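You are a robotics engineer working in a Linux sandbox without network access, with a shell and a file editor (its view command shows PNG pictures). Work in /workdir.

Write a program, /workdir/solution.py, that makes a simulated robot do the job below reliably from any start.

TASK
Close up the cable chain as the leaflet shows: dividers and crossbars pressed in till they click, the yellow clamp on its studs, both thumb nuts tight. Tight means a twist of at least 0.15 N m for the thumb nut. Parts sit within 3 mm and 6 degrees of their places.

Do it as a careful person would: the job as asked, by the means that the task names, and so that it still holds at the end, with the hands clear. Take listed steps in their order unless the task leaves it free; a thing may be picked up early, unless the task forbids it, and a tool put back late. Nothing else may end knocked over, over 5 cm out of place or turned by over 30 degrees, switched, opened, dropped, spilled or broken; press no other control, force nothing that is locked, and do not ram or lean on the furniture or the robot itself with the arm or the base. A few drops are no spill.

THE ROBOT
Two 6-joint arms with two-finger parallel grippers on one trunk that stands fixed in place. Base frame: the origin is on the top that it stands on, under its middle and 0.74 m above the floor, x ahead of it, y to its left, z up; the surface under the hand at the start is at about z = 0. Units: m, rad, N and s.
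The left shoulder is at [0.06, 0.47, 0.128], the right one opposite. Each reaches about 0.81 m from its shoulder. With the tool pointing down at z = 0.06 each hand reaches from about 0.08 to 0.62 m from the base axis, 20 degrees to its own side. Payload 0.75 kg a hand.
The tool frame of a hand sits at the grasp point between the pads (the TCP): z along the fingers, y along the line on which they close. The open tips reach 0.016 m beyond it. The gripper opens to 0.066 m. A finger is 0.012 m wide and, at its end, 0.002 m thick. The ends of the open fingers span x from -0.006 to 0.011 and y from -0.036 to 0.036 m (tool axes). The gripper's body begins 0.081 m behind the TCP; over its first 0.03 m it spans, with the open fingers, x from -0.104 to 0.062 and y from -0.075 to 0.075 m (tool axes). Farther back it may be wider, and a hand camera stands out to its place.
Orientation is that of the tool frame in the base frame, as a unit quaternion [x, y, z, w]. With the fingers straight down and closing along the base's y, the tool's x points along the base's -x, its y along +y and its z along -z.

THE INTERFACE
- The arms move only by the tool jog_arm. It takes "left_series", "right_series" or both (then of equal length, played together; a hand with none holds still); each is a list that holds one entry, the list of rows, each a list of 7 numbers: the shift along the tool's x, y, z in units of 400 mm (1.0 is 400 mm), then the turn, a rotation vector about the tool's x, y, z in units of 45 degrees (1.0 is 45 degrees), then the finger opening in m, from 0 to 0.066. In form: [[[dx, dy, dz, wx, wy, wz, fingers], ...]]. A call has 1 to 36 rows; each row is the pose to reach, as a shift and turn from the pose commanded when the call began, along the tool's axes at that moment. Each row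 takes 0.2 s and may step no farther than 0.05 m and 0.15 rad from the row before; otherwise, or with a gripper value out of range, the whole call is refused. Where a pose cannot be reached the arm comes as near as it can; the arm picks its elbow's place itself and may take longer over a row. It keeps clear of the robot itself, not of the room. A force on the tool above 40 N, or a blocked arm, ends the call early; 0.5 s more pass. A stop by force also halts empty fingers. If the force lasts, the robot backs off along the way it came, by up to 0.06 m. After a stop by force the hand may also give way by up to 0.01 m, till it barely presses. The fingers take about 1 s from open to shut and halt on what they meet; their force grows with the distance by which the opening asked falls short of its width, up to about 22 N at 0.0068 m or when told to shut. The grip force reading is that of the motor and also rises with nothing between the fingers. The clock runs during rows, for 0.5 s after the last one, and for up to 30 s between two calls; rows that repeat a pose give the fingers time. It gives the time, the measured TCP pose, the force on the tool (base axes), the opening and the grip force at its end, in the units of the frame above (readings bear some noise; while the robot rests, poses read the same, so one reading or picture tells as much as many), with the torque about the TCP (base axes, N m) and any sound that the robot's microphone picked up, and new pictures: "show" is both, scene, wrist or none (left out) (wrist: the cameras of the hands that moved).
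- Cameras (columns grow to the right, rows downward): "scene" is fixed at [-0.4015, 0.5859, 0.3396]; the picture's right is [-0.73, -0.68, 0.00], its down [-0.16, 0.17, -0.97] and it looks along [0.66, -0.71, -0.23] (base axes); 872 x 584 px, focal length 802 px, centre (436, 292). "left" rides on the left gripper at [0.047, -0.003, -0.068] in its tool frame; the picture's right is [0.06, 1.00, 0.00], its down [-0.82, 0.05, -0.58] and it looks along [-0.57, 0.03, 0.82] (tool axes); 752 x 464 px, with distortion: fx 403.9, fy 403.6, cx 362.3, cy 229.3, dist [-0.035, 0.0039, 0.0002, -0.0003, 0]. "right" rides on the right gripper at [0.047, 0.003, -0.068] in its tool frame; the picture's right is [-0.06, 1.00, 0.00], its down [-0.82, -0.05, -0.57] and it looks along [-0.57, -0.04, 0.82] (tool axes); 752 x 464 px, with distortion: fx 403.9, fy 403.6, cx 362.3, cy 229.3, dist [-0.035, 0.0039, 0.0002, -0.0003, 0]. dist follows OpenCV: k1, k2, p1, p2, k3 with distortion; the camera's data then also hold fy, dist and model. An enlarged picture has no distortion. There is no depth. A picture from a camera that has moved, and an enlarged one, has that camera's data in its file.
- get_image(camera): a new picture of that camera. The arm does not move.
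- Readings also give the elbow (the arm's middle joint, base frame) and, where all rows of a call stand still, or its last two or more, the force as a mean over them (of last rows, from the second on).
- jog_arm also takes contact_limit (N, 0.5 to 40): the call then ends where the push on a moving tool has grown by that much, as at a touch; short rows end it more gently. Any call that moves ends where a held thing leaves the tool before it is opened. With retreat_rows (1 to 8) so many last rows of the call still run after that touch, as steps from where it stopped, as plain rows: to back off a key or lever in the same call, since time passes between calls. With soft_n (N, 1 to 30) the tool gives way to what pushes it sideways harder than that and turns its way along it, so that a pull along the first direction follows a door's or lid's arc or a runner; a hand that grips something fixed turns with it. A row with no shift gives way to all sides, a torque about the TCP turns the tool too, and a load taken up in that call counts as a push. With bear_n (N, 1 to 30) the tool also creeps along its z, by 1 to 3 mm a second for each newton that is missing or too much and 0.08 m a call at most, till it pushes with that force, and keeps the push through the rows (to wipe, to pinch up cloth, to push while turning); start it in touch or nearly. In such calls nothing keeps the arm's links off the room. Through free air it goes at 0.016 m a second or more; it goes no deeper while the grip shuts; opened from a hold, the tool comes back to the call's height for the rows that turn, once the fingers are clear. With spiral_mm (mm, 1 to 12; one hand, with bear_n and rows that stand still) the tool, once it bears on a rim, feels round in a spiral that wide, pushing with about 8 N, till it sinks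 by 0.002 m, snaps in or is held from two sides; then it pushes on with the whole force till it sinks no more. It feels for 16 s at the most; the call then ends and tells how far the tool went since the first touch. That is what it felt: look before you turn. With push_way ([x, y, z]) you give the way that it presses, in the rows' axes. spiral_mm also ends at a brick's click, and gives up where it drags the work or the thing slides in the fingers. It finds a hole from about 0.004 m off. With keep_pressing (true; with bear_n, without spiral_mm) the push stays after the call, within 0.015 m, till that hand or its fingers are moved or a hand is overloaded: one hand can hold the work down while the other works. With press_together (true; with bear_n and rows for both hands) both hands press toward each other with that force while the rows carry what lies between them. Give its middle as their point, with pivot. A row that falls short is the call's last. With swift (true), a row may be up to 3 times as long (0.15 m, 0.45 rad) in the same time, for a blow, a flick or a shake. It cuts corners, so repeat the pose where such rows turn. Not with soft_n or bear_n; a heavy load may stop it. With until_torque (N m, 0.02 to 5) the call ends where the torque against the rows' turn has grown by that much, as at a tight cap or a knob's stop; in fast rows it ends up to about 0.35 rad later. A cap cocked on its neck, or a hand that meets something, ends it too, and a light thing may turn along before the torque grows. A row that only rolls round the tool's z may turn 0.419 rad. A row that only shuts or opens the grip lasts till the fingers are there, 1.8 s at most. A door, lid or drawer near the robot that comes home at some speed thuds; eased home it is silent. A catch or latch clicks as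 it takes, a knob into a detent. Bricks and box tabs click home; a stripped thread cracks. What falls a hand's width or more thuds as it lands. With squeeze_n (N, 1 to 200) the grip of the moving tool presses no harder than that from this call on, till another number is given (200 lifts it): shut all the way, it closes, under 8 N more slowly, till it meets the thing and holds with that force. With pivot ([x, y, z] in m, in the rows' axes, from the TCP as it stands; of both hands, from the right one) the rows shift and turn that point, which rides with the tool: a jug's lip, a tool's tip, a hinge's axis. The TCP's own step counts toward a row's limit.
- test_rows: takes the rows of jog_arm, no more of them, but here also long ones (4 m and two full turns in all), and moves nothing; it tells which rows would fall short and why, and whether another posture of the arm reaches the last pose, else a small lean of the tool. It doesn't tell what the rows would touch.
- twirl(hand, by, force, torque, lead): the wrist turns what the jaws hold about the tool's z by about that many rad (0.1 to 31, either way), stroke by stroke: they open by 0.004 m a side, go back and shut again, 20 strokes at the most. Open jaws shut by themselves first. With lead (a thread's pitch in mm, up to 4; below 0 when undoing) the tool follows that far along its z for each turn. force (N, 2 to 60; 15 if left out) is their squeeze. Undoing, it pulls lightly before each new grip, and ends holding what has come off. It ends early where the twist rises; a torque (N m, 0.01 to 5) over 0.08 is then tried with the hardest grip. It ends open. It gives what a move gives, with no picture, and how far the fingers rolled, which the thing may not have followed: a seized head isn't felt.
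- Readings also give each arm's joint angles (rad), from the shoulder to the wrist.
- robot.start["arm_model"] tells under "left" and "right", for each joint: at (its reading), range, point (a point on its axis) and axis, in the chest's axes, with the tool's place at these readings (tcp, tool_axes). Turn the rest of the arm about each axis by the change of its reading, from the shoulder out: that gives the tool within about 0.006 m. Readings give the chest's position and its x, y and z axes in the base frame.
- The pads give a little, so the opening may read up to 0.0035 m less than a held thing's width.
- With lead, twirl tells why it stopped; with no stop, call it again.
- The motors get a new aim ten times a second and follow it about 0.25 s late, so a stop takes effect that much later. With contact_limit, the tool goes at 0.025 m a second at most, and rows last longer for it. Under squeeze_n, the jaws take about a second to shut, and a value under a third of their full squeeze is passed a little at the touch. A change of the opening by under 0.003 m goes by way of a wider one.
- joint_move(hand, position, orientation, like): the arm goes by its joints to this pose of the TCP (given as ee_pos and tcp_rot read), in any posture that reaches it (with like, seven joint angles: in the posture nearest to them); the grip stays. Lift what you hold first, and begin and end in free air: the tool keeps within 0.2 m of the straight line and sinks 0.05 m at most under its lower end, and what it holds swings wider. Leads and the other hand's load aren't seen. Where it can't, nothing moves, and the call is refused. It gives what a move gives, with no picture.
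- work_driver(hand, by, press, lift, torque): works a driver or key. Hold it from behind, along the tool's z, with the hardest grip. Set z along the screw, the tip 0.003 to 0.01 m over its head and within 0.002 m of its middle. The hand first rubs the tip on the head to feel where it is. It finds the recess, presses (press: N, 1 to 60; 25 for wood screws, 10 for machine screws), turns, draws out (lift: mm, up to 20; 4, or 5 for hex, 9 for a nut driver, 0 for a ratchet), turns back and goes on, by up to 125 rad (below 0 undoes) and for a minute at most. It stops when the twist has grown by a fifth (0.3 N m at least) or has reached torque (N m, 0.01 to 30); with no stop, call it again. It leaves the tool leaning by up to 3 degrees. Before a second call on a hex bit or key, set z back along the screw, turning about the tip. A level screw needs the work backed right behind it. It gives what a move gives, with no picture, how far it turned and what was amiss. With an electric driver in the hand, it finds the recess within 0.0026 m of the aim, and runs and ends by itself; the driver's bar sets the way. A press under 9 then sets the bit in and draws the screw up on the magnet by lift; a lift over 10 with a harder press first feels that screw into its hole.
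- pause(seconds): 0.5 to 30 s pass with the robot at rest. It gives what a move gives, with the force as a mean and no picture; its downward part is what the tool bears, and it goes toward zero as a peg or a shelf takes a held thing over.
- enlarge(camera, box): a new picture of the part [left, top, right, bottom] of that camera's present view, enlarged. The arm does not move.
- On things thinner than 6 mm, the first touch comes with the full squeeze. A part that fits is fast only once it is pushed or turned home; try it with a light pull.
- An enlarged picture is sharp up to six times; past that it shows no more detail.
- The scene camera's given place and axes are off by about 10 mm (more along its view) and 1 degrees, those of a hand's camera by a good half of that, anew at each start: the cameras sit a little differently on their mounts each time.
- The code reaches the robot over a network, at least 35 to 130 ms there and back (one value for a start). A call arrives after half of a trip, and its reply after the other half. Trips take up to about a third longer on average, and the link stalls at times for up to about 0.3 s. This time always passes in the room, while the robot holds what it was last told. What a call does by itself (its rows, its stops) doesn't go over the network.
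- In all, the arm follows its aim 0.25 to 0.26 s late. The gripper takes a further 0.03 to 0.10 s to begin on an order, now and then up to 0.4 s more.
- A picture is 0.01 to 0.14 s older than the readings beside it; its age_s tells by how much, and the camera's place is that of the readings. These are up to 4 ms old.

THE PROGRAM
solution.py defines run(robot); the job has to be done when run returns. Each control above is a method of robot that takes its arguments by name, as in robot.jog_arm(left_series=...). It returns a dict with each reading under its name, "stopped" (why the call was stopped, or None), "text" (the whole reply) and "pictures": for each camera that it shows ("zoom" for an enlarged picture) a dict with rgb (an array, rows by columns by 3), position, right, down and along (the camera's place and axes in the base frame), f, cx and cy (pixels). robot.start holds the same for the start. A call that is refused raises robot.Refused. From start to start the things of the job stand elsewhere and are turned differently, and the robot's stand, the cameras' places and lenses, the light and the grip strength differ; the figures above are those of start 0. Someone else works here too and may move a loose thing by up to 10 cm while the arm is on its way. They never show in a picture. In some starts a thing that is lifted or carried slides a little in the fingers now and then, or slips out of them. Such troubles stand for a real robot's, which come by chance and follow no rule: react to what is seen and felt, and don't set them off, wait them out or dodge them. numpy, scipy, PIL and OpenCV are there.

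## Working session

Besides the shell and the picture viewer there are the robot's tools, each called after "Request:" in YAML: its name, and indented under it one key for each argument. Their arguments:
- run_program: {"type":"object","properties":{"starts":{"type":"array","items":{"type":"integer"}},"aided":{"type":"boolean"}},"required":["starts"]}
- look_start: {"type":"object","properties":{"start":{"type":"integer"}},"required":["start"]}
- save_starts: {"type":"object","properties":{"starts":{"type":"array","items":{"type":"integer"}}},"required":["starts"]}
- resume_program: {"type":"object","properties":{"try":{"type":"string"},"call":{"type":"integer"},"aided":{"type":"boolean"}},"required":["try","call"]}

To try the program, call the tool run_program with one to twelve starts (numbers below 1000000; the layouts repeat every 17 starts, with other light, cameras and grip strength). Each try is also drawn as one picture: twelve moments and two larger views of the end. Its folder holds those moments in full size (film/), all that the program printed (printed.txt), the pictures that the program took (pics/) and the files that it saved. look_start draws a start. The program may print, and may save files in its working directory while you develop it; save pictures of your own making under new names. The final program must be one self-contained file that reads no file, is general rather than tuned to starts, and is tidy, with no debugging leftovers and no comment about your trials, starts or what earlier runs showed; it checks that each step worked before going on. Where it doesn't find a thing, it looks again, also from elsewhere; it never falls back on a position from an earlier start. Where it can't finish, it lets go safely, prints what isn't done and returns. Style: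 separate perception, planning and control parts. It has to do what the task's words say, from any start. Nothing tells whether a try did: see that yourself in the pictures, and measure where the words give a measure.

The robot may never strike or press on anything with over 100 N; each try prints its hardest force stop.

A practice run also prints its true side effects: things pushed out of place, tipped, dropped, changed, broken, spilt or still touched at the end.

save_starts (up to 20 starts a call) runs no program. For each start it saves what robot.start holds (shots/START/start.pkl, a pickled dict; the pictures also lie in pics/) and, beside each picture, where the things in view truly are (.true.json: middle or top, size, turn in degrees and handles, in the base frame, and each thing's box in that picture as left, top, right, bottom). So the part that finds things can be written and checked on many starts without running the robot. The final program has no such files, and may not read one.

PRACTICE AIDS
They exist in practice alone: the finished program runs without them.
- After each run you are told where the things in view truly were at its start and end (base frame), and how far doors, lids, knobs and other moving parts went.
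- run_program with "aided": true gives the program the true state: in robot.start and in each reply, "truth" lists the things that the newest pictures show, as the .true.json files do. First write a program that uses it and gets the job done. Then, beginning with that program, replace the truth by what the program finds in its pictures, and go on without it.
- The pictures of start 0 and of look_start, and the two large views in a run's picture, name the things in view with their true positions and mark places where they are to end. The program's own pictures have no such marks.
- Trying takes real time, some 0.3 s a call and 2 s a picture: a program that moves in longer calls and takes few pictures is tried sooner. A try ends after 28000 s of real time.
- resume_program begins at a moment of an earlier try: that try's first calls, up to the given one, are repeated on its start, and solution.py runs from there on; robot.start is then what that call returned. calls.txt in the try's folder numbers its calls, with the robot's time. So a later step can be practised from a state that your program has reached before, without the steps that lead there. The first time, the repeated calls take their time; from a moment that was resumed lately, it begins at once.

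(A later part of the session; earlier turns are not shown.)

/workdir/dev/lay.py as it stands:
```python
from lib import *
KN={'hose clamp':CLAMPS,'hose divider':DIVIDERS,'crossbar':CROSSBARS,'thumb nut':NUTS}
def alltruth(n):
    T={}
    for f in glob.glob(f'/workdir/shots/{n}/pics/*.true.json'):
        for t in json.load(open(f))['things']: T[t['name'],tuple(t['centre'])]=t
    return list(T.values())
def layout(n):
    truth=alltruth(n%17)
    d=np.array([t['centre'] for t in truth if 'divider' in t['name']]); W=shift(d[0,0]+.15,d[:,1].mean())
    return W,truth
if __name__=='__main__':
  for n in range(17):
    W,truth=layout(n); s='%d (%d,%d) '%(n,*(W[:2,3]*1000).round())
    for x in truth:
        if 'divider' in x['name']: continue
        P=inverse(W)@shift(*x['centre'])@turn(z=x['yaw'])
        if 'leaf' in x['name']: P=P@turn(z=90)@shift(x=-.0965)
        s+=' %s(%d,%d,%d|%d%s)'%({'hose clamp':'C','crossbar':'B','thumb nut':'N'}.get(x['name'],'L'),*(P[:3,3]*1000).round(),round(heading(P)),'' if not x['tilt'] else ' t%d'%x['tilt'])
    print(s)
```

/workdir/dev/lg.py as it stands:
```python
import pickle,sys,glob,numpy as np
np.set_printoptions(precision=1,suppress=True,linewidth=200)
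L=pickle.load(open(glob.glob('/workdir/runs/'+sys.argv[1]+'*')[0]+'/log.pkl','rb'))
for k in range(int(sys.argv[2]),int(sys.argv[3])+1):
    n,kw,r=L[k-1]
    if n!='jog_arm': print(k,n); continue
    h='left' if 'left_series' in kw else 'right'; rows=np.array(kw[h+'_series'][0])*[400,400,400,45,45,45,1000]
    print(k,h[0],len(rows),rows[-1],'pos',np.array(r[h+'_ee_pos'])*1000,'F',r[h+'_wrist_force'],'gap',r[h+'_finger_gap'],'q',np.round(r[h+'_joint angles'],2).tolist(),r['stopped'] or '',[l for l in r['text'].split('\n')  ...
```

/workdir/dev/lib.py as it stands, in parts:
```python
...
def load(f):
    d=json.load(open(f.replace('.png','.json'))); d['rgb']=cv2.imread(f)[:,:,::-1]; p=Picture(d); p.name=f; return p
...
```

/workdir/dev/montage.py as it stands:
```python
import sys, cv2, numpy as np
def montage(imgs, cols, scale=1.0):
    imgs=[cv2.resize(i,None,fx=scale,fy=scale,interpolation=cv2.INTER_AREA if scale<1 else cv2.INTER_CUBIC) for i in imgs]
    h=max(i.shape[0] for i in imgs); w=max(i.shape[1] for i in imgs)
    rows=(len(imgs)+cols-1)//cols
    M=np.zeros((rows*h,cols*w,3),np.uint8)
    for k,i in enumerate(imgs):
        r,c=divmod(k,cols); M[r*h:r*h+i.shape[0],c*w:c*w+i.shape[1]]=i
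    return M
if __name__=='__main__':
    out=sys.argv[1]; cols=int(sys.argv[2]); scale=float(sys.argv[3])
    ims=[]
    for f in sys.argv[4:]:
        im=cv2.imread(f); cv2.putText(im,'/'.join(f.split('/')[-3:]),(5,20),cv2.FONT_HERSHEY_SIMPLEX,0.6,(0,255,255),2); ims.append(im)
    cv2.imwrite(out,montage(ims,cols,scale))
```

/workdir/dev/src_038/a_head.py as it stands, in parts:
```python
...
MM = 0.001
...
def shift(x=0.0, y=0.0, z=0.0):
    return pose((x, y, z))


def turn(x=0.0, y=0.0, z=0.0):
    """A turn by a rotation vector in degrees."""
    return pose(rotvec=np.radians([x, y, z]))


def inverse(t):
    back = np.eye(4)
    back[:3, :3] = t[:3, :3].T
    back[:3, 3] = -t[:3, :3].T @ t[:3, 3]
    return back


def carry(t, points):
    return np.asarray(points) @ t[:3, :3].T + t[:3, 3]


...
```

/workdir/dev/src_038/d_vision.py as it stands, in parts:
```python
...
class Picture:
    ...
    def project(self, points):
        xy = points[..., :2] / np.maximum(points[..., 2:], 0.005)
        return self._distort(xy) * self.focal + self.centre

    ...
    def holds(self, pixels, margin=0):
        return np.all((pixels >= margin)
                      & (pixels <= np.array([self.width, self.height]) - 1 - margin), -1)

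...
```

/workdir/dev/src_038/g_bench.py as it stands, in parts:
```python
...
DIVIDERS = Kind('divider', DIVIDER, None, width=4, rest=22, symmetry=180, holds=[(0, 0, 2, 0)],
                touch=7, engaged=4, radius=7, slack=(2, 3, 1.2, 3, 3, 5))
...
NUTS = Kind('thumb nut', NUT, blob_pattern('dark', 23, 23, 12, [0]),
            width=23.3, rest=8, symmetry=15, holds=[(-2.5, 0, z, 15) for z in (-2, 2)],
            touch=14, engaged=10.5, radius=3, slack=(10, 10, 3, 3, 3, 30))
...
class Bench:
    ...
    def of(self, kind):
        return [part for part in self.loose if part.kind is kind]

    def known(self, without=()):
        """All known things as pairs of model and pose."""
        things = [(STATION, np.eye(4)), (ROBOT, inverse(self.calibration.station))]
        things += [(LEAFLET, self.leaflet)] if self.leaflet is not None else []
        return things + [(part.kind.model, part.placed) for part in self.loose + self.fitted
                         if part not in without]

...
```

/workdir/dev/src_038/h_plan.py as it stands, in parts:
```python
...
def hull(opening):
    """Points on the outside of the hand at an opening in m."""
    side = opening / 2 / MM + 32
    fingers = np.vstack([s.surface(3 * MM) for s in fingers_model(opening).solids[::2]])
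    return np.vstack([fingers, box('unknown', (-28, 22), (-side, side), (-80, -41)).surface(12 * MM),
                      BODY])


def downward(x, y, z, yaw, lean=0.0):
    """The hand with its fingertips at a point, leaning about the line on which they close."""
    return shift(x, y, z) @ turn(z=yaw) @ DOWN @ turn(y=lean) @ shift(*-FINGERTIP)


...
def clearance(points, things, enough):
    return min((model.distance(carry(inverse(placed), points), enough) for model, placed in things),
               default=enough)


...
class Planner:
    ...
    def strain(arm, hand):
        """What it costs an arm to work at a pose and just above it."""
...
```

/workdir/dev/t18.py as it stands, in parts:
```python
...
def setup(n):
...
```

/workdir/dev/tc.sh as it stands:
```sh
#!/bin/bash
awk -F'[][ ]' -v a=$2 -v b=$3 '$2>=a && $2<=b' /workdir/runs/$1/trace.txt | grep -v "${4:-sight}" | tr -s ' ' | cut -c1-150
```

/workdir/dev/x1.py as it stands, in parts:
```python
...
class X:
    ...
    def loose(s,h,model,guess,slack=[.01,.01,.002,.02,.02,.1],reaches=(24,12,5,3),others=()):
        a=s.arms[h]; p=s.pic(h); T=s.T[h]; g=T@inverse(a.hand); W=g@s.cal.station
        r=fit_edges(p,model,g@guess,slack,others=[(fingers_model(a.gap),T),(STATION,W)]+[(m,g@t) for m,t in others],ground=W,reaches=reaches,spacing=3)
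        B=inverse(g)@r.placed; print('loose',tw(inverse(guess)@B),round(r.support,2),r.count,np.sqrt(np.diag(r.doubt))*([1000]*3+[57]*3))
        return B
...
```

View /workdir/runs/038_start197/film.png

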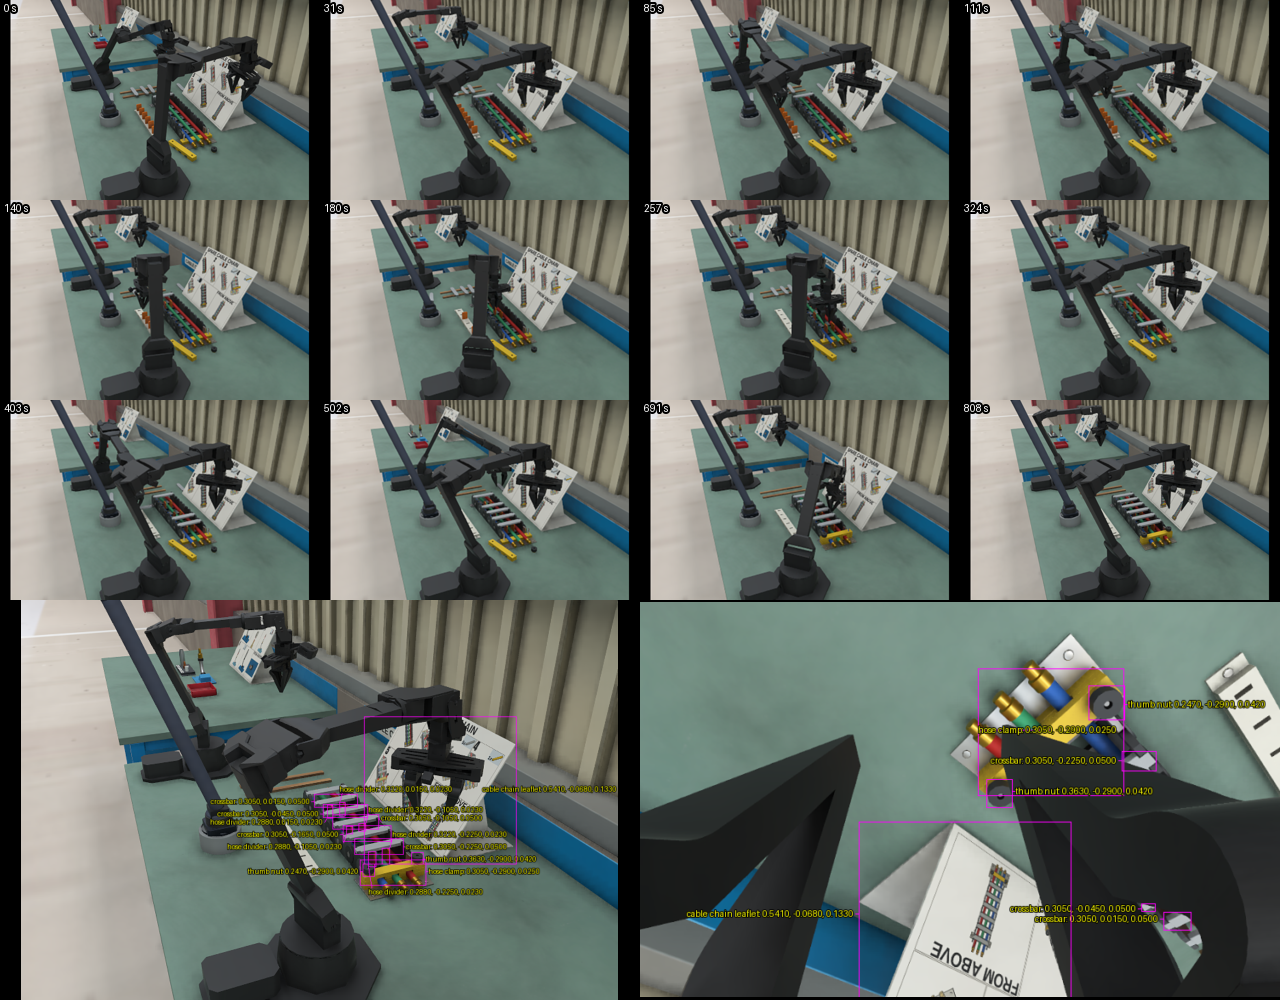

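```bash
cd /workdir/dev; ./tc.sh 038_start190 352 400; grep -c snap ../runs/038_start190/trace.txt
```

```text
[352 472s p69] move l off [-0.6 0.3 -0.3] bias [-5. 1. -1. -1. -1. -4.]
[352 472s p69] picked gap 21.1 [ 0. 0. -1. 0. 0.4 0. ]
[353 475s p69] move l off [-0.5 2.9 -1.7] bias [-4. 3. -1. -1. -1. -4.]
[354 475s p70] fit crossbar 0.82 192 at [-1.1 92.8 81.3] change [-0.3 0.3 0.3 0.4 0.1 -0.7]
[355 476s p70] move l off [ 0.5 1.6 -1.9] bias [-4. 3. -3. -1. 0. -3.]
[356 476s p71] fit crossbar 0.93 194 at [-4.5 91.5 60.7] change [-0. 5. 0. -0. 0. -0.]
[361 482s p71] aim 5 calls [ 0.6 0.5 -0.2]
[362 483s p71] sink 5.6 0N load [ 0.3 0.5 6.9 -0.4 -0.7 -0.1] F [-5.1 3.4 4.6]
[363 484s p71] sink 3.0 3N load [ 0.6 0.1 3.6 -0.4 -0.6 -0.1] F [ 1.9 -2. 5.5]
[364 485s p71] move l off [-0.9 -0.8 -1.4] bias [-1. 3. -3. -1. 2. -3.]
[365 485s p72] fit crossbar 0.94 202 at [-1. 89.5 62.9] change [ 0.1 -0. 1.4 -3.4 -0. 0.5]
[367 487s p72] aim 2 calls [ 0.2 -0.2 0. ]
[368 488s p72] sink 8.8 0N load [ 0. 0.2 5.4 0.5 -2.8 0. ] F [-4.2 4.2 1.9]
[369 489s p72] sink 3.0 3N load [ 0.1 -0. 3.9 0.5 -2.7 0. ] F [ 1.2 -1.2 9.3]
[370 490s p72] move l off [ 0.1 0.5 -3.4] bias [-1. 3. -4. -1. 4. -2.]
[371 490s p73] fit crossbar 0.94 203 at [ 0.1 90.3 60. ] change [ 0.1 -0.1 0.8 -2.5 -0. 0.1]
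[374 493s p73] aim 3 calls [ 0.5 -0.3 -0. ]
[375 494s p73] sink 5.7 0N load [ 1. 0.1 5.5 0.4 -2.2 -0. ] F [-4.2 3.8 3.5]
[376 495s p73] sink 3.0 3N load [ 1. 0. 2.8 0.5 -2.1 -0. ] F [ 2. -1.9 7.1]
[376 495s p73] release
[379 498s p73] move l off [-0.1 1.6 -2.3] bias [-1. 2. -6. -1. 5. -2.]
[379 498s p73] inspect
[380 499s p73] move l off [ 0.3 2.3 -3.3] bias [-1. 0. -6. -1. 4. -2.]
[381 499s p74] fit crossbar 1.00 237 at [ 6.7 90.3 52.8] change [ 0.2 -5.7 -0.2 -5.8 0.1 0. ]
[381 499s p74] MISHAP the crossbar is not in its place
[381 499s p74] RECOVER
[385 503s p74] move l off [0.1 1. 0.3] bias [-1. 0. -7. -1. 5. -2.]
[385 503s p74] ===== crossbar [ 0. 90. 50.]
[385 503s p74] approach left cost 0.1 margin 6 final True part [ 6.7 90.3 52.8] yaw -0>0 lean 0
[386 504s p74] move l off [ 2.4 -1. 2.4] bias [ 0. -1. -3. -2. 3. 0.]
[387 504s p75] fit crossbar 0.98 184 at [ 6.7 90.2 52.9] change [-0.1 0. 0.1 0.1 1. 0. ]
[388 506s p75] move l off [0.5 0.3 0.4] bias [ 1. -2. -1. -2. 0. 0.]
[389 506s p76] fit crossbar 0.99 197 at [ 6.5 90.3 52.6] change [ 0.1 0.2 -0.3 0.3 0. 0. ]
[390 507s p76] move l off [-0.1 -0.7 0.6] bias [ 1. -1. -2. -2. 3. 0.]
[393 510s p76] move l off [-0.2 0.7 0.2] bias [ 1. 1. -4. -2. 4. 0.]
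[393 510s p76] picked gap 21.1 [0. 0. 1.3 0. 0.2 0. ]
[394 512s p76] move l off [1. 0.1 0.5] bias [ 1. 0. -4. -2. 4. 2.]
[395 512s p77] fit crossbar 0.92 207 at [ 1.5 90.3 83.6] change [-0. -0.4 0.2 -0.3 -0.3 -0. ]
[396 513s p77] move l off [1.7 0.3 1.2] bias [ 1. -2. 0. -2. 1. 2.]
[397 513s p78] fit crossbar 0.82 227 at [ 1.5 90.3 63.8] change [ 0. 0. -0.1 0.1 0. 0. ]
[399 515s p78] aim 2 calls [0.3 0.3 0.1]
[400 516s p78] sink 9.8 0N load [0.6 0.5 6.4 1. 0.7 0.1] F [-4.7 4.3 1.5]
11
```

```bash
cd /workdir/dev; cat t18.py lib.py rp.py t32.py; ls /workdir/shots/0/pics /workdir/shots/4/pics
```

```text
from lay import *
class FR: pass
Arm.meets_itself=lambda a,h:(q:=a.posture(h)) is not None and (q[2]>2.6 or q[2]>2.5 and clearance(carry(a.calibration.station@h,BODY),[(ROBOT,np.eye(4))],.1)<.025)
def setup(n):
    W,truth=layout(n); st=pickle.load(open(f'/workdir/shots/{n%17}/start.pkl','rb')); R=FR(); R.start=st
    cal=Calibration({h:Kinematics(st['arm_model'][h],st['chest position']) for h in SIDES}); cal.first_guess=W
    arms=[Arm(R,h,cal) for h in SIDES]; B=Bench(cal)
    for x in truth:
        P=inverse(W)@shift(*x['centre'])@turn(z=x['yaw'])
        if 'leaf' in x['name']: B.leaflet=P@turn(z=90)@shift(x=-.0965); B.leaflet[2,3]=0
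        else: B.loose.append(Part(KN[x['name']],P))
    return B,arms,Planner(B,arms)
def lean(H): return round(np.degrees(np.arcsin(H[2,0])))
if __name__=='__main__':
  for n in map(int,sys.argv[1:]):
    B,arms,P=setup(n); s='%d '%n; t=time.time()
    for kind,seats in SEATS.items():
        if kind is DIVIDERS:
            for p,q in zip(B.of(kind),seats): p.placed=q; B.loose.remove(p); B.fitted.append(p)
            continue
        s+=' |'
        for seat in seats:
            for _ in range(3):
                parts=[p for p in B.loose if p.kind is kind]
                plan=P.delivery(parts,seat) if parts else None
                if not plan: s+=' NONE'; break
                H=plan.goal@inverse(plan.grip)
                s+=' %s%s%.1f%s%s'%(plan.arm.side[0],'' if plan.final else '~',plan.cost,'/l%d'%lean(H) if lean(H) else '','/m%d'%round(plan.margin*1000) if plan.margin<.005 else '')
                plan.part.placed=plan.goal
                if plan.final: B.loose.remove(plan.part); B.fitted.append(plan.part); break
            if kind is NUTS:
                a,h,st=P.strokes(seat[:3,3]+[0,0,.002]); s+=' (%s %d %d)'%(a.side[0],heading(h@DOWN),np.degrees(st))
    print(s,'t %.1f'%(time.time()-t))
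import glob, json, pickle, os, sys, time
D=os.path.dirname(os.path.abspath(__file__))
for f in sorted(glob.glob(D+'/src/*.py')):
    exec(compile(open(f).read(),f,'exec'))
exec(open(D+'/geo.py').read())
from montage import montage
np.set_printoptions(precision=2,suppress=True,linewidth=220)
def load(f):
    d=json.load(open(f.replace('.png','.json'))); d['rgb']=cv2.imread(f)[:,:,::-1]; p=Picture(d); p.name=f; return p
def overlay(pic,things,ground,which=(0,),scale=2,reach=3):
    im=cv2.resize(np.clip(pic.rgb[:,:,::-1],0,255).astype(np.uint8),None,fx=scale,fy=scale,interpolation=cv2.INTER_CUBIC)
    for w in which:
        o=Outline(pic,things,ground,w,spacing=4)
        if not len(o.points): continue
        px=pic.project(carry(things[w][1],o.points)); fo,we,_=o.match(pic,things[w][1],reach); fo=np.where(we>0,np.abs(fo),9).min(1); we=we.max(1)
        for p,e,wt in zip(px,fo,we):
            pass; c=(0,0,255) if wt==0 else (0,255,0) if e<1 else (0,255,255)
            cv2.circle(im,tuple(int(round(x*16)) for x in (p+0.5)*scale-0.5),int(16*max(1,scale*0.6)),c,-1,cv2.LINE_AA,4)
    return im
def render(pic,things,ground,step=2):
    u,v=np.meshgrid(np.arange(0,pic.width,step),np.arange(0,pic.height,step))
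    h=Hits(pic.rays(np.stack([u,v],-1).reshape(-1,2)),things,ground)
    return (np.exp(h.expected())-12).reshape(u.shape+(3,))[:,:,::-1].clip(0,255).astype(np.uint8)
def tw(t): v=twist_of(t); return np.r_[v[:3]*1000,np.degrees(v[3:])]
from lay import *
KINDS=list(SEATS)
class FR: pass
_src=open(D+'/spy.py').read(); exec(_src[_src.index('def restore'):_src.index('def keep')])
class Run:
    def __init__(s,name):
        s.dir=glob.glob('/workdir/runs/'+name+'*')[0]; s.n=int(s.dir.split('start')[-1])
        s.snaps=[x for x in pickle.load(open(s.dir+'/snaps.pkl','rb')) if x['tag']=='pic']
        fs=sorted(glob.glob(s.dir+'/pics/*.png')); s.files=fs[len(fs)-len(s.snaps):]
        R=FR(); R.start=pickle.load(open(f'/workdir/shots/{s.n%17}/start.pkl','rb')); s.job=Job(R)
    def view(s,p):
        """state just after picture p (1-based) was taken, and its view"""
        st=s.snaps[p-1]; restore(s.job,st); w=s.job.workers[s.job.arms[SIDES.index(st['side'])]]
        return w,View(w.eye,load(s.files[p-1]))
def crop(view,model,placed,known,size=170,scale=4,draw=True):
    g=view.ground; c=view.picture.project(carry(g@placed,np.zeros(3)))
    im=overlay(view.picture,[(model,g@placed)]+view.before_camera(known),g,which=(0,) if draw else (),scale=scale)
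    x0=int(np.clip(c[0]-size/2,0,752-size)); y0=int(np.clip(c[1]-size/2,0,464-size))
    return im[y0*scale:(y0+size)*scale,x0*scale:(x0+size)*scale]
from rp import *
ims=[]
for a in sys.argv[1:]:
    name,p=a.split(':'); R=Run(name); w,v=R.view(int(p)); B=R.job.bench; B.sight(v,[(w.load.kind.model,v.hand@w.grip)] if w.load else [])
    if w.load: part=Part(w.load.kind,v.hand@w.grip)
    else: part=min(B.loose,key=lambda q:np.linalg.norm(q.placed[:3,3]-carry(v.hand,FINGERTIP)))
    f=B.fit(v,part,STRAYS,(16,6,3)); P=f.placed if f else part.placed; print(a,tw(part.placed),f and (tw(f.placed),f.support,f.count))
    ims.append(overlay(v.picture,[(part.kind.model,v.ground@P)]+v.before_camera(B.known([part])),v.ground,scale=1))
cv2.imwrite('/tmp/m.png',montage(ims,2))
/workdir/shots/0/pics:
000_left.json
000_left.png
000_left.true.json
000_right.json
000_right.png
000_right.true.json
000_scene.json
000_scene.png
000_scene.true.json

/workdir/shots/4/pics:
000_left.json
000_left.png
000_left.true.json
000_right.json
000_right.png
000_right.true.json
000_scene.json
000_scene.png
000_scene.true.json
```

```bash
cd /workdir/runs; for d in */; do n=${d##*start}; n=${n%/}; if [ $((n%17)) = 0 ] || [ $((n%17)) = 4 ]; then echo -n "$d($(ls $d/pics 2>/dev/null| grep -c png)) "; fi; done; echo; cd ../dev; python3 t18.py 0 4; python3 - <<'E'
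from lay import *
W,T=layout(0)
for t in T:
    if 'nut' in t['name']: print(t)
E
```

```text
003_start4/(9) 004_start4/(18) 005_start4/(30) 007_start4/(16) 008_start4/(17) 028_start0/(9) 028_start4/(9) 029_start102/(15) 029_start106/(15) 
0  | l~3.9 r1.1 l~3.9 r1.1 l1.6/l-10 l0.4 l0.5 | r0.7 | r0.4 (r 180 270) r10.2/l-30/m1 (r 165 270) t 62.4
4  | l~4.0 r1.1 l2.2/l-20 l0.5 l0.4 l3.7/l20 | NONE | r0.1 (r 180 270) r0.3 (r 180 270) t 17.8
{'name': 'thumb nut', 'centre': [0.453, -0.04, 0.008], 'size': [0.024, 0.024, 0.016], 'yaw': 101.0, 'tilt': 0, 'foot_top_z': [0.0, 0.016], 'box': [217, 169, 236, 201]}
{'name': 'thumb nut', 'centre': [0.411, -0.265, 0.009], 'size': [0.024, 0.024, 0.016], 'yaw': -167.0, 'tilt': 0, 'foot_top_z': [0.001, 0.017]}
```

```bash
cd /workdir/dev; python3 - <<'E'
from lay import *
W,T=layout(0)
ims=[]
for f in sorted(glob.glob('/workdir/runs/029_start102/pics/*.png'))+sorted(glob.glob('/workdir/runs/028_start0/pics/*.png')):
    p=load(f); c=carry(inverse(p.stated),np.array([0.411,-0.265,0.009])); px=p.project(c)
    if c[2]>0 and p.holds(px,20) and 'scene' not in f:
        x0=int(np.clip(px[0]-70,0,752-140)); y0=int(np.clip(px[1]-70,0,464-140))
        ims.append(cv2.resize(p.rgb[y0:y0+140,x0:x0+140,::-1].astype(np.uint8),None,fx=3,fy=3,interpolation=cv2.INTER_CUBIC)); print(f,c)
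cv2.imwrite('/tmp/m.png',montage(ims[:6],3))
E
```

```text
/workdir/runs/029_start102/pics/000_right.png [ 0.02 -0.08  0.38]
/workdir/runs/029_start102/pics/020_right.png [ 0.09 -0.08  0.32]
/workdir/runs/029_start102/pics/025_right.png [-0.15  0.17  0.37]
/workdir/runs/029_start102/pics/028_right.png [-0.09 -0.    0.35]
/workdir/runs/028_start0/pics/000_right.png [ 0.03 -0.09  0.29]
/workdir/runs/028_start0/pics/003_right.png [-0.05  0.    0.26]
/workdir/runs/028_start0/pics/005_right.png [-0.   -0.04  0.15]
/workdir/runs/028_start0/pics/009_right.png [-0.   -0.02  0.1 ]
/workdir/runs/028_start0/pics/011_right.png [ 0.03 -0.    0.12]
/workdir/runs/028_start0/pics/014_right.png [ 0.03 -0.05  0.16]
```

View /tmp/m.png

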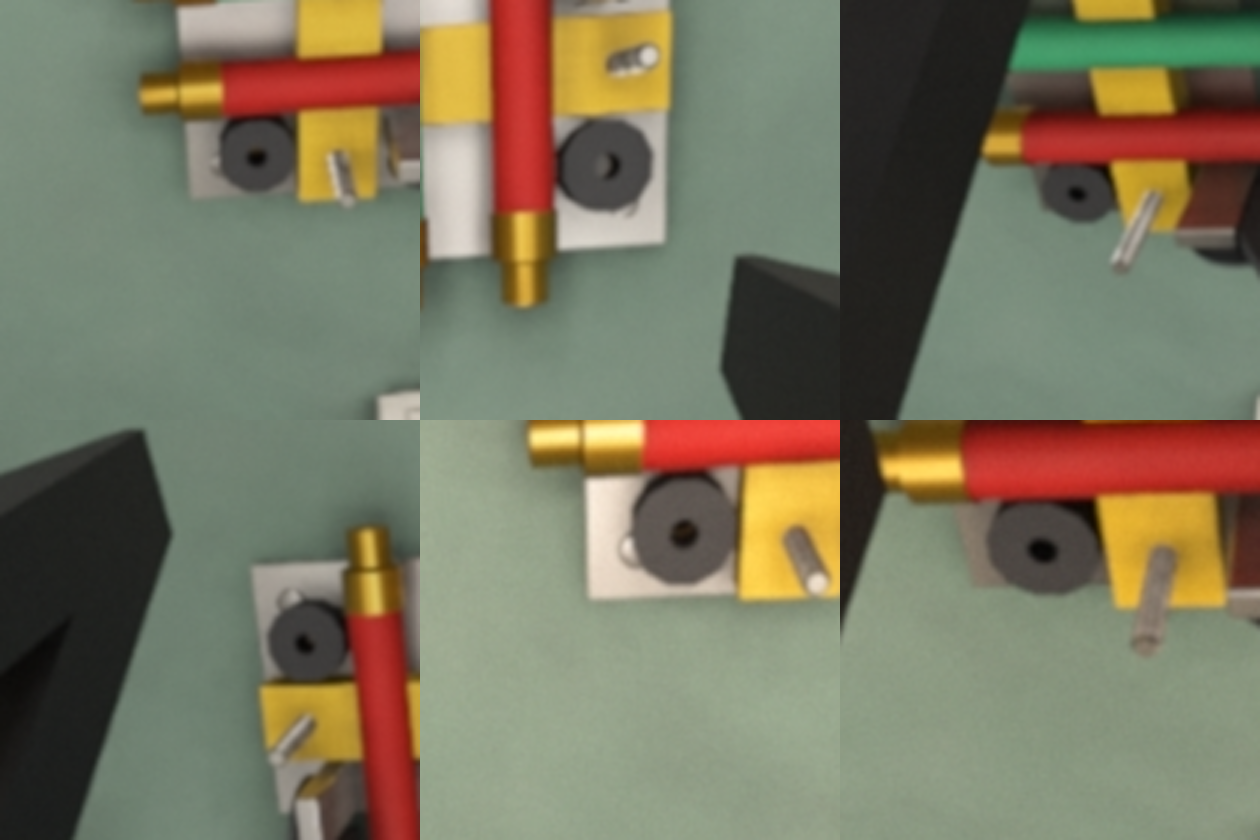

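```bash
cd /workdir/dev; grep -ln "drag" *.py src_old/* 2>/dev/null; grep -n -A22 "def drag" e*.py | head -70; cat > t40.py <<'E'
from t18 import *
B,arms,P=setup(0)
nut=[p for p in B.of(NUTS) if p.placed[1,3]<-.2][0]
for p in B.of(DIVIDERS): B.loose.remove(p)
a=arms[1]
for z in (0,2,3,4,5):
  for ln in (0,-15,15,-30,30):
    best=[]
    for yaw in range(0,360,15):
        H=shift(*nut.placed[:3,3])@turn(z=yaw)@downward(-.0025,0,z*MM,0,ln)
        pts=carry(H,hull(NUTS.width+2*MM)); best.append((clearance(pts,B.known([nut]),.01)*1000,yaw,P.strain(a,H)))
    print(z,ln,[(round(c,1),y,round(s,1)) for c,y,s in sorted(best)[::-1][:4]])
E
python3 t40.py | sed 's/np.float64//g'
```

```text
e9.py
0 0 [((-2.1), 135, 0.0), ((-2.3), 180, (0.1)), ((-2.4), 0, 0.0), ((-2.4), 150, 0.0)]
0 -15 [((-0.6), 135, 0.0), ((-1.6), 150, 0.0), ((-2.2), 120, 0.0), ((-2.5), 15, 0.0)]
0 15 [((-2.7), 315, 0.0), ((-2.8), 45, 0.0), ((-2.9), 345, 0.0), ((-2.9), 195, (0.8))]
0 -30 [((1.0), 135, 0.0), ((-0.6), 120, 0.0), ((-1.0), 150, 0.0), ((-1.6), 165, 0.0)]
0 30 [((-1.9), 315, 0.0), ((-2.7), 330, 0.0), ((-2.7), 345, 0.0), ((-2.8), 300, 0.0)]
2 0 [((-1.3), 135, 0.0), ((-2.1), 180, (0.1)), ((-2.1), 15, 0.0), ((-2.3), 165, 0.0)]
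2 -15 [((-0.1), 135, 0.0), ((-0.6), 150, 0.0), ((-1.4), 120, 0.0), ((-1.5), 15, 0.0)]
2 15 [((-2.3), 180, 0.0), ((-2.3), 0, 0.0), ((-2.3), 30, 0.0), ((-2.3), 45, 0.0)]
2 -30 [((1.2), 135, 0.0), ((-0.1), 120, 0.0), ((-0.2), 150, 0.0), ((-1.2), 165, 0.0)]
2 30 [((-1.9), 315, 0.0), ((-2.1), 345, 0.0), ((-2.1), 330, 0.0), ((-2.2), 300, 0.0)]
3 0 [((-1.2), 135, 0.0), ((-1.8), 15, 0.0), ((-2.1), 180, (0.1)), ((-2.3), 165, 0.0)]
3 -15 [((0.3), 135, 0.0), ((-0.4), 150, 0.0), ((-1.1), 120, 0.0), ((-1.3), 15, 0.0)]
3 15 [((-2.1), 45, 0.0), ((-2.2), 315, 0.0), ((-2.3), 210, inf), ((-2.3), 345, 0.0)]
3 -30 [((1.5), 135, 0.0), ((0.2), 120, 0.0), ((-0.2), 150, 0.0), ((-1.1), 165, 0.0)]
3 30 [((-1.1), 315, 0.0), ((-1.6), 330, 0.0), ((-1.9), 345, 0.0), ((-2.1), 300, 0.0)]
4 0 [((-1.2), 135, 0.0), ((-1.8), 15, 0.0), ((-2.0), 240, (0.1)), ((-2.0), 120, 0.0)]
4 -15 [((0.4), 135, 0.0), ((-0.4), 150, 0.0), ((-0.6), 120, 0.0), ((-1.3), 15, 0.0)]
4 15 [((-1.7), 330, 0.0), ((-1.7), 210, inf), ((-1.8), 315, 0.0), ((-1.9), 15, 0.0)]
4 -30 [((1.7), 135, 0.0), ((0.4), 120, 0.0), ((-0.1), 150, 0.0), ((-0.6), 165, 0.0)]
4 30 [((-0.8), 315, 0.0), ((-1.3), 330, 0.0), ((-1.4), 345, 0.0), ((-1.9), 300, 0.0)]
5 0 [((-0.5), 135, 0.0), ((-1.6), 240, (0.1)), ((-1.6), 120, 0.0), ((-1.6), 270, 0.0)]
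5 -15 [((0.9), 135, 0.0), ((-0.2), 120, 0.0), ((-0.3), 150, 0.0), ((-0.6), 240, (0.6))]
5 15 [((-0.9), 210, inf), ((-0.9), 330, 0.0), ((-1.3), 195, (0.8)), ((-1.6), 315, 0.0)]
5 -30 [((1.7), 135, 0.0), ((0.9), 150, 0.0), ((0.7), 120, 0.0), ((-0.3), 165, 0.0)]
5 30 [((-0.5), 330, 0.0), ((-0.8), 315, 0.0), ((-1.3), 345, 0.0), ((-1.4), 195, 0.0)]
```

```bash
cd /workdir/dev; grep -n -B3 -A25 "drag" e9.py | head -70; ls ../runs/028_start4; cat ../runs/028_start4/printed.txt | head -30
```

```text
19-    R.opening=0; R.move(H(0,0,80)); R.grip(0); R.move(H(0,0,top+5),step=.02,show='wrist'); print(x.tip(h))
20-    R.sink(x.tip(h)[2]*MM-top*MM,2); print('touch',x.tip(h),R.force)
21-    c=R.command; q=R.joints; dq=R.joints_for(shift(way[0]*MM,way[1]*MM)@R.hand)-q
22:    R.play([c+dq*(k+1)/10 for k in range(10)],show='wrist'); print('dragged',x.tip(h),R.force,extra(R.reply))
23-    R.relax(); R.opening=.04; R.move(shift(z=.06)@R.hand,step=.03,show='wrist')
calls.txt
film
film.png
log.pkl
pics
printed.txt
solution.py
mount right [ 1.49 -6.2   4.15 -0.24  0.23  0.4 ] 0.91 321
look right 0.79 914 miss [-1.33  1.1   0.55  1.73 -2.55 -3.59] after [ 0.02  0.01  0.    0.   -0.01  0.  ]
look right 0.69 1024 miss [ 4.01  2.43  0.18 -0.27 -0.05 -0.03] after [ 0.   -0.05  0.   -0.02 -0.   -0.01]
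loose [-2.17  1.9  -0.29  0.16 -0.55  1.8 ] 0.69 268 [0.14 0.09 0.38 0.33 0.6  0.07]
[ 71.87 -83.98   8.7    0.15  -0.56   0.45]
[  75.14 -103.61   22.72]
touch [  74.81 -104.26   18.44] [-5.3 -5.4  5.7]
dragged [ 106.49 -100.71   18.25] [-16.2 -12.4   3. ] 
```

```bash
cd /workdir/dev; ./tc.sh 037_start173 446 470; python3 lg.py 037_start173 451 455 | cut -c1-250; ./tc.sh 037_start186 212 226; python3 lg.py 037_start186 214 217 | cut -c1-250; grep -l "left the tool" ../runs/*/trace.txt;  grep -l "lost the" ../runs/*/trace.txt
```

```text
[453 666s p81] ! stopped in row 4 (right hand): the held thing left the tool; the commanded pose is now the None
[453 666s p81] MISHAP right arm stopped: stopped in row 4 (right hand): the held thing left the tool; the commanded pose is now the measured one
[453 666s p81] RECOVER
[456 669s p81] move r off [-0.9 -0.5 -1.7] bias [ 1. 4. 0. 2. -0. 7.]
[456 669s p81] ===== thumb nut [ -58. -215. 42.]
[456 669s p81] screw
[457 672s p81] move r off [-1.6 0.3 -2.1] bias [ 1. 4. -2. 2. 1. 5.]
[458 672s p82] fit thumb nut 0.93 167 at [ -58. -215.1 42. ] change [-0.2 0.2 -6. -0.1 -0.1 -7.5]
[459 673s p82] move r off [ 0.3 -0.7 -2.4] bias [ 1. 2. -3. 2. 3. 5.]
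[460 674s p82] aim 1 calls [-0.1 0. -0. ]
[461 675s p82] sink 6.9 0N tips [ -56. -214.7 44.4] F [-1.6 -1. 1.6]
[463 677s p82] ! stopped in row 2 (right hand): the torque grew by the amount asked; the commanded pose is None
[463 677s p82] roll False j -2.30 twist -0.18 gap 22.8 [ -58.6 -215. 44.1]
[468 682s p82] tighten True twist 0.33
451 r 4 [-0.  -0.   0.   0.   0.   4.6  0. ] pos [ 350.6 -189.3   63.9] F [1.4, -4.7, 1.3] gap 0.0217 q [0.77, 0.26, 0.0, 1.79, -0.01, 1.07, -2.09]  []
452 r 4 [-0.  -0.   0.   0.   0.   4.6  0. ] pos [ 351.3 -189.6   63.9] F [1.5, -3.8, 0.5] gap 0.0217 q [0.77, 0.26, 0.0, 1.79, -0.02, 1.07, -2.01]  []
453 r 4 [-0.  -0.   0.   0.   0.   4.6  0. ] pos [ 358.8 -194.8   65.2] F [-1.2, -1.9, -0.5] gap 0.0 q [0.76, 0.26, 0.0, 1.79, -0.04, 1.07, -1.91] stopped in row 4 (right hand): the held thing left the tool; the commanded pose is now the measured one
454 joint_move
455 r 1 [0.  0.  0.  0.  0.  0.  8.6] pos [ 358.9 -194.8   65.3] F [-1.2, -0.7, -0.3] gap 0.0079 q [0.76, 0.26, 0.0, 1.79, -0.04, 1.07, -1.91]  []
[212 312s p46] move l off [0.9 0.2 0.4] bias [ 2. -1. 2. -1. -2. 2.]
[215 315s p46] move l off [ 0.1 0.4 -1.4] bias [ 2. -2. 1. -1. -0. 2.]
[215 315s p46] picked gap 0.0 [ 0.2 0. 1. 0. -0.1 0. ]
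[216 316s p46] ! stopped in row 1 (left hand): the held thing left the tool; the commanded pose is now the None
[216 316s p46] MISHAP left arm stopped: stopped in row 1 (left hand): the held thing left the tool; the commanded pose is now the measured one
[216 316s p46] RECOVER
[219 320s p46] move l off [-1.2 -1. 1.6] bias [ 2. 0. 1. -1. -1. 2.]
[219 320s p46] ===== crossbar [ 0. -90. 50.]
[219 320s p46] SEARCH crossbar [ -2.9 307.5 33.1]
[221 330s p46] move l off [-1.2 -0.5 1.2] bias [ 2. 3. 1. -1. -1. 3.]
[222 330s p47] fit crossbar 1.00 189 at [ -1.6 332.3 12.2] change [ 0.9 -0.2 8.2 1.7 -3.3 -1.6]
[222 330s p47] fit crossbar 1.00 189 at [ -1.6 332.3 12.2] change [ 0.9 2.3 -2.8 1.8 -3.2 -1.6]
[222 330s p47] fit crossbar 1.00 190 at [ -1.6 332.3 12.3] change [ -1.6 2.3 -15.7 1.7 -2.8 -1.5]
[222 330s p47] fit crossbar NONE at [ 0. 320. 58.]
[224 330s p47] self-collision [-65.4 307.2 18.9]
[226 330s p47] self-collision [ -2.9 310.5 25.5]
[226 330s p47] approach left cost 0.6 margin 6 final True part [ -1.6 332.3 12.2] yaw -92>180 lean 0
214 l 1 [0. 0. 0. 0. 0. 0. 0.] pos [305.2 388.8  26.3] F [1.4, -0.9, 0.6] gap 0.0211 q [0.36, -0.06, 0.0, 2.39, -0.07, 0.82, 1.92]  []
215 l 4 [ -1.   -3.6 -25.    1.1   0.3  -0.2   0. ] pos [305.5 389.9  45.2] F [-1.4, -0.2, -7.5] gap 0.0 q [0.36, -0.11, 0.0, 2.36, -0.07, 0.9, 1.92]  []
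216 l 36 [ 341.6  -34.6  -77.    -0.9    1.7 -131.3    0. ] pos [308.1 388.7  50. ] F [0.5, -0.6, 4.3] gap 0.0 q [0.36, -0.12, 0.0, 2.35, -0.07, 0.91, 1.91] stopped in row 1 (left hand): the held thing left the tool; the commanded pose is now the mea
217 joint_move
../runs/035_start158/trace.txt
../runs/035_start161/trace.txt
../runs/035_start162/trace.txt
../runs/037_start173/trace.txt
../runs/037_start186/trace.txt
```

```bash
cd /workdir/dev; for n in 158 161 162; do grep -B4 -A6 "! stopped.*left the tool" ../runs/035_start$n/trace.txt | grep -v sight | tr -s ' ' | cut -c1-140; echo; done
```

```text
[201 314s p57] fit crossbar 0.80 337 at [-188.5 238.3 3.7] change [-0.5 0.4 0.8 0.5 0.4 -0. ]
[205 319s p57] picked gap 0.0 [-0.9 0. 0.2 0. -0.2 0. ]
[206 320s p57] ! stopped in row 1 (left hand): the held thing left the tool; the commanded pose is now the None
[206 320s p57] MISHAP left arm stopped: stopped in row 1 (left hand): the held thing left the tool; the commanded pose is now the measured o
[206 320s p57] RECOVER
[209 323s p57] ===== crossbar [ 0. 30. 50.]
[209 323s p57] SEARCH crossbar [-196.2 255.5 26.4]
[211 328s p58] fit crossbar 0.99 120 at [-187.3 239.3 3.8] change [-0.2 -0.7 -0.2 -1.6 -1.3 -2.7]
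--
[234 362s p64] fit crossbar 0.97 221 at [-187. 238.3 3.2] change [-0.1 -1. -0.6 1.1 1.3 -0.1]
[236 364s p65] fit crossbar 0.84 283 at [-187.4 238.8 3.9] change [-0.2 0.7 0.6 0.2 0.7 0. ]
[240 369s p65] picked gap 20.9 [ 0.2 -0. 1.5 -0. -0.3 0. ]
[241 371s p65] ! stopped in row 9 (left hand): the held thing left the tool; the commanded pose is now the None
[241 371s p65] MISHAP left arm stopped: stopped in row 9 (left hand): the held thing left the tool; the commanded pose is now the measured o
[241 371s p65] RECOVER
[243 373s p65] ===== crossbar [ 0. -30. 50.]
[243 373s p65] SEARCH crossbar [-133.6 152.1 91.4]
[245 379s p66] fit crossbar 0.70 164 at [-238.5 228.2 3.2] change [ 0.6 1.1 -0.8 0.3 3.1 -3.8]

[315 448s p79] fit thumb nut 0.92 104 at [ -57.9 -215. 47.4] change [ 0.2 0.1 -0.8 0.1 -1.2 3.2]
[317 450s p80] fit thumb nut 0.85 168 at [ -58. -215. 47.6] change [-0.1 0.1 0.3 -0. -0. 0.7]
[321 455s p80] picked gap 22.1 [-0.1 -0. -3.7 -0. -0.5 -0. ]
[322 456s p80] ! stopped in row 3 (right hand): the held thing left the tool; the commanded pose is now the None
[322 456s p80] MISHAP right arm stopped: stopped in row 3 (right hand): the held thing left the tool; the commanded pose is now the measured
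[322 456s p80] RECOVER
[324 459s p80] ===== thumb nut [ -58. -215. 42.]
[324 459s p80] SEARCH thumb nut [ -62.6 -214.2 95. ]
[326 465s p81] fit thumb nut NONE at [ -57.5 -215. 8. ]
--
[335 475s p83] ! stopped in row 2 (right hand): the force on the tool passed its limit at 40 N (the reading None
[335 475s p83] MISHAP right arm stopped: stopped in row 2 (right hand): the force on the tool passed its limit at 40 N (the readings are fro
[335 475s p83] RECOVER
[335 475s p83] lay_down
[336 477s p83] ! stopped in row 4 (right hand): the held thing left the tool; the commanded pose is now the None
[336 477s p83] MISHAP right arm stopped: stopped in row 4 (right hand): the held thing left the tool; the commanded pose is now the measured
[338 479s p83] ===== thumb nut [ 58. -215. 42.]
[338 479s p83] SEARCH thumb nut [ -61.2 -213.8 97.3]
[340 481s p84] fit thumb nut NONE at [ -60. -212.5 8. ]
[340 481s p84] fit thumb nut 0.95 89 at [ -57.9 -214.9 46.1] change [-0.4 0.1 14.1 0.6 -0.1 -9.3]
--
[356 500s p88] fit thumb nut 0.96 131 at [ -58.1 -215. 47.3] change [-0.1 -0. 1.3 -0.6 0.3 -1.3]
[358 501s p89] fit thumb nut 0.92 185 at [ -58. -215. 47.6] change [ 0.2 0. 0.3 0. 0.1 -0.5]
[362 506s p89] picked gap 22.4 [ 0.3 0. -0.8 -0. 0.3 -0. ]
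[363 507s p89] ! stopped in row 3 (right hand): the held thing left the tool; the commanded pose is now the None
[363 507s p89] MISHAP right arm stopped: stopped in row 3 (right hand): the held thing left the tool; the commanded pose is now the measured
[363 507s p89] RECOVER
[365 509s p89] ===== thumb nut [ 58. -215. 42.]
[365 509s p89] SEARCH thumb nut [ -54.9 -216.1 90.3]
[367 511s p90] fit thumb nut NONE at [ -60. -212.5 8. ]
--
[369 515s p91] fit thumb nut 0.89 120 at [ -58.1 -214.7 47. ] change [-0.1 0.1 2.8 -0.5 0. 0.2]
[371 517s p92] fit thumb nut 0.82 164 at [ -58. -215. 47.8] change [ 0. -0.3 0.8 -0.1 -0.1 -12.4]
[375 522s p92] ! stopped in row 5 (right hand): the held thing left the tool; the commanded pose is now the None
[375 522s p92] MISHAP right arm stopped: stopped in row 5 (right hand): the held thing left the tool; the commanded pose is now the measured
[375 522s p92] RECOVER

[519 727s p90] fit thumb nut 0.80 160 at [ 58. -214.9 46.7] change [ 0.1 -0.1 0.3 0. -0. 0.2]
[523 733s p90] picked gap 22.0 [ 1.5 -0. -4.7 -0. 0.8 0. ]
[524 734s p90] ! stopped in row 4 (right hand): the held thing left the tool; the commanded pose is now the None
[524 734s p90] MISHAP right arm stopped: stopped in row 4 (right hand): the held thing left the tool; the commanded pose is now the measured
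[524 734s p90] RECOVER
[527 737s p90] ===== thumb nut [ 58. -215. 42.]
[527 737s p90] SEARCH thumb nut [ 53.9 -213.1 88.6]
[529 739s p91] fit thumb nut NONE at [ 57.5 -215. 8. ]
--
[531 742s p92] fit thumb nut 0.97 123 at [ 58. -215. 46.5] change [-0.1 -0.1 1.4 -0.1 0.3 -3.8]
[533 744s p93] fit thumb nut 0.95 185 at [ 58.2 -215. 46.8] change [ 0.1 0. 0.3 -0.3 0.2 0.4]
[537 749s p93] picked gap 22.4 [ 2.8 -0. -5.1 0. 0.2 0. ]
[538 750s p93] ! stopped in row 4 (right hand): the held thing left the tool; the commanded pose is now the None
[538 750s p93] MISHAP right arm stopped: stopped in row 4 (right hand): the held thing left the tool; the commanded pose is now the measured
[538 750s p93] RECOVER
```

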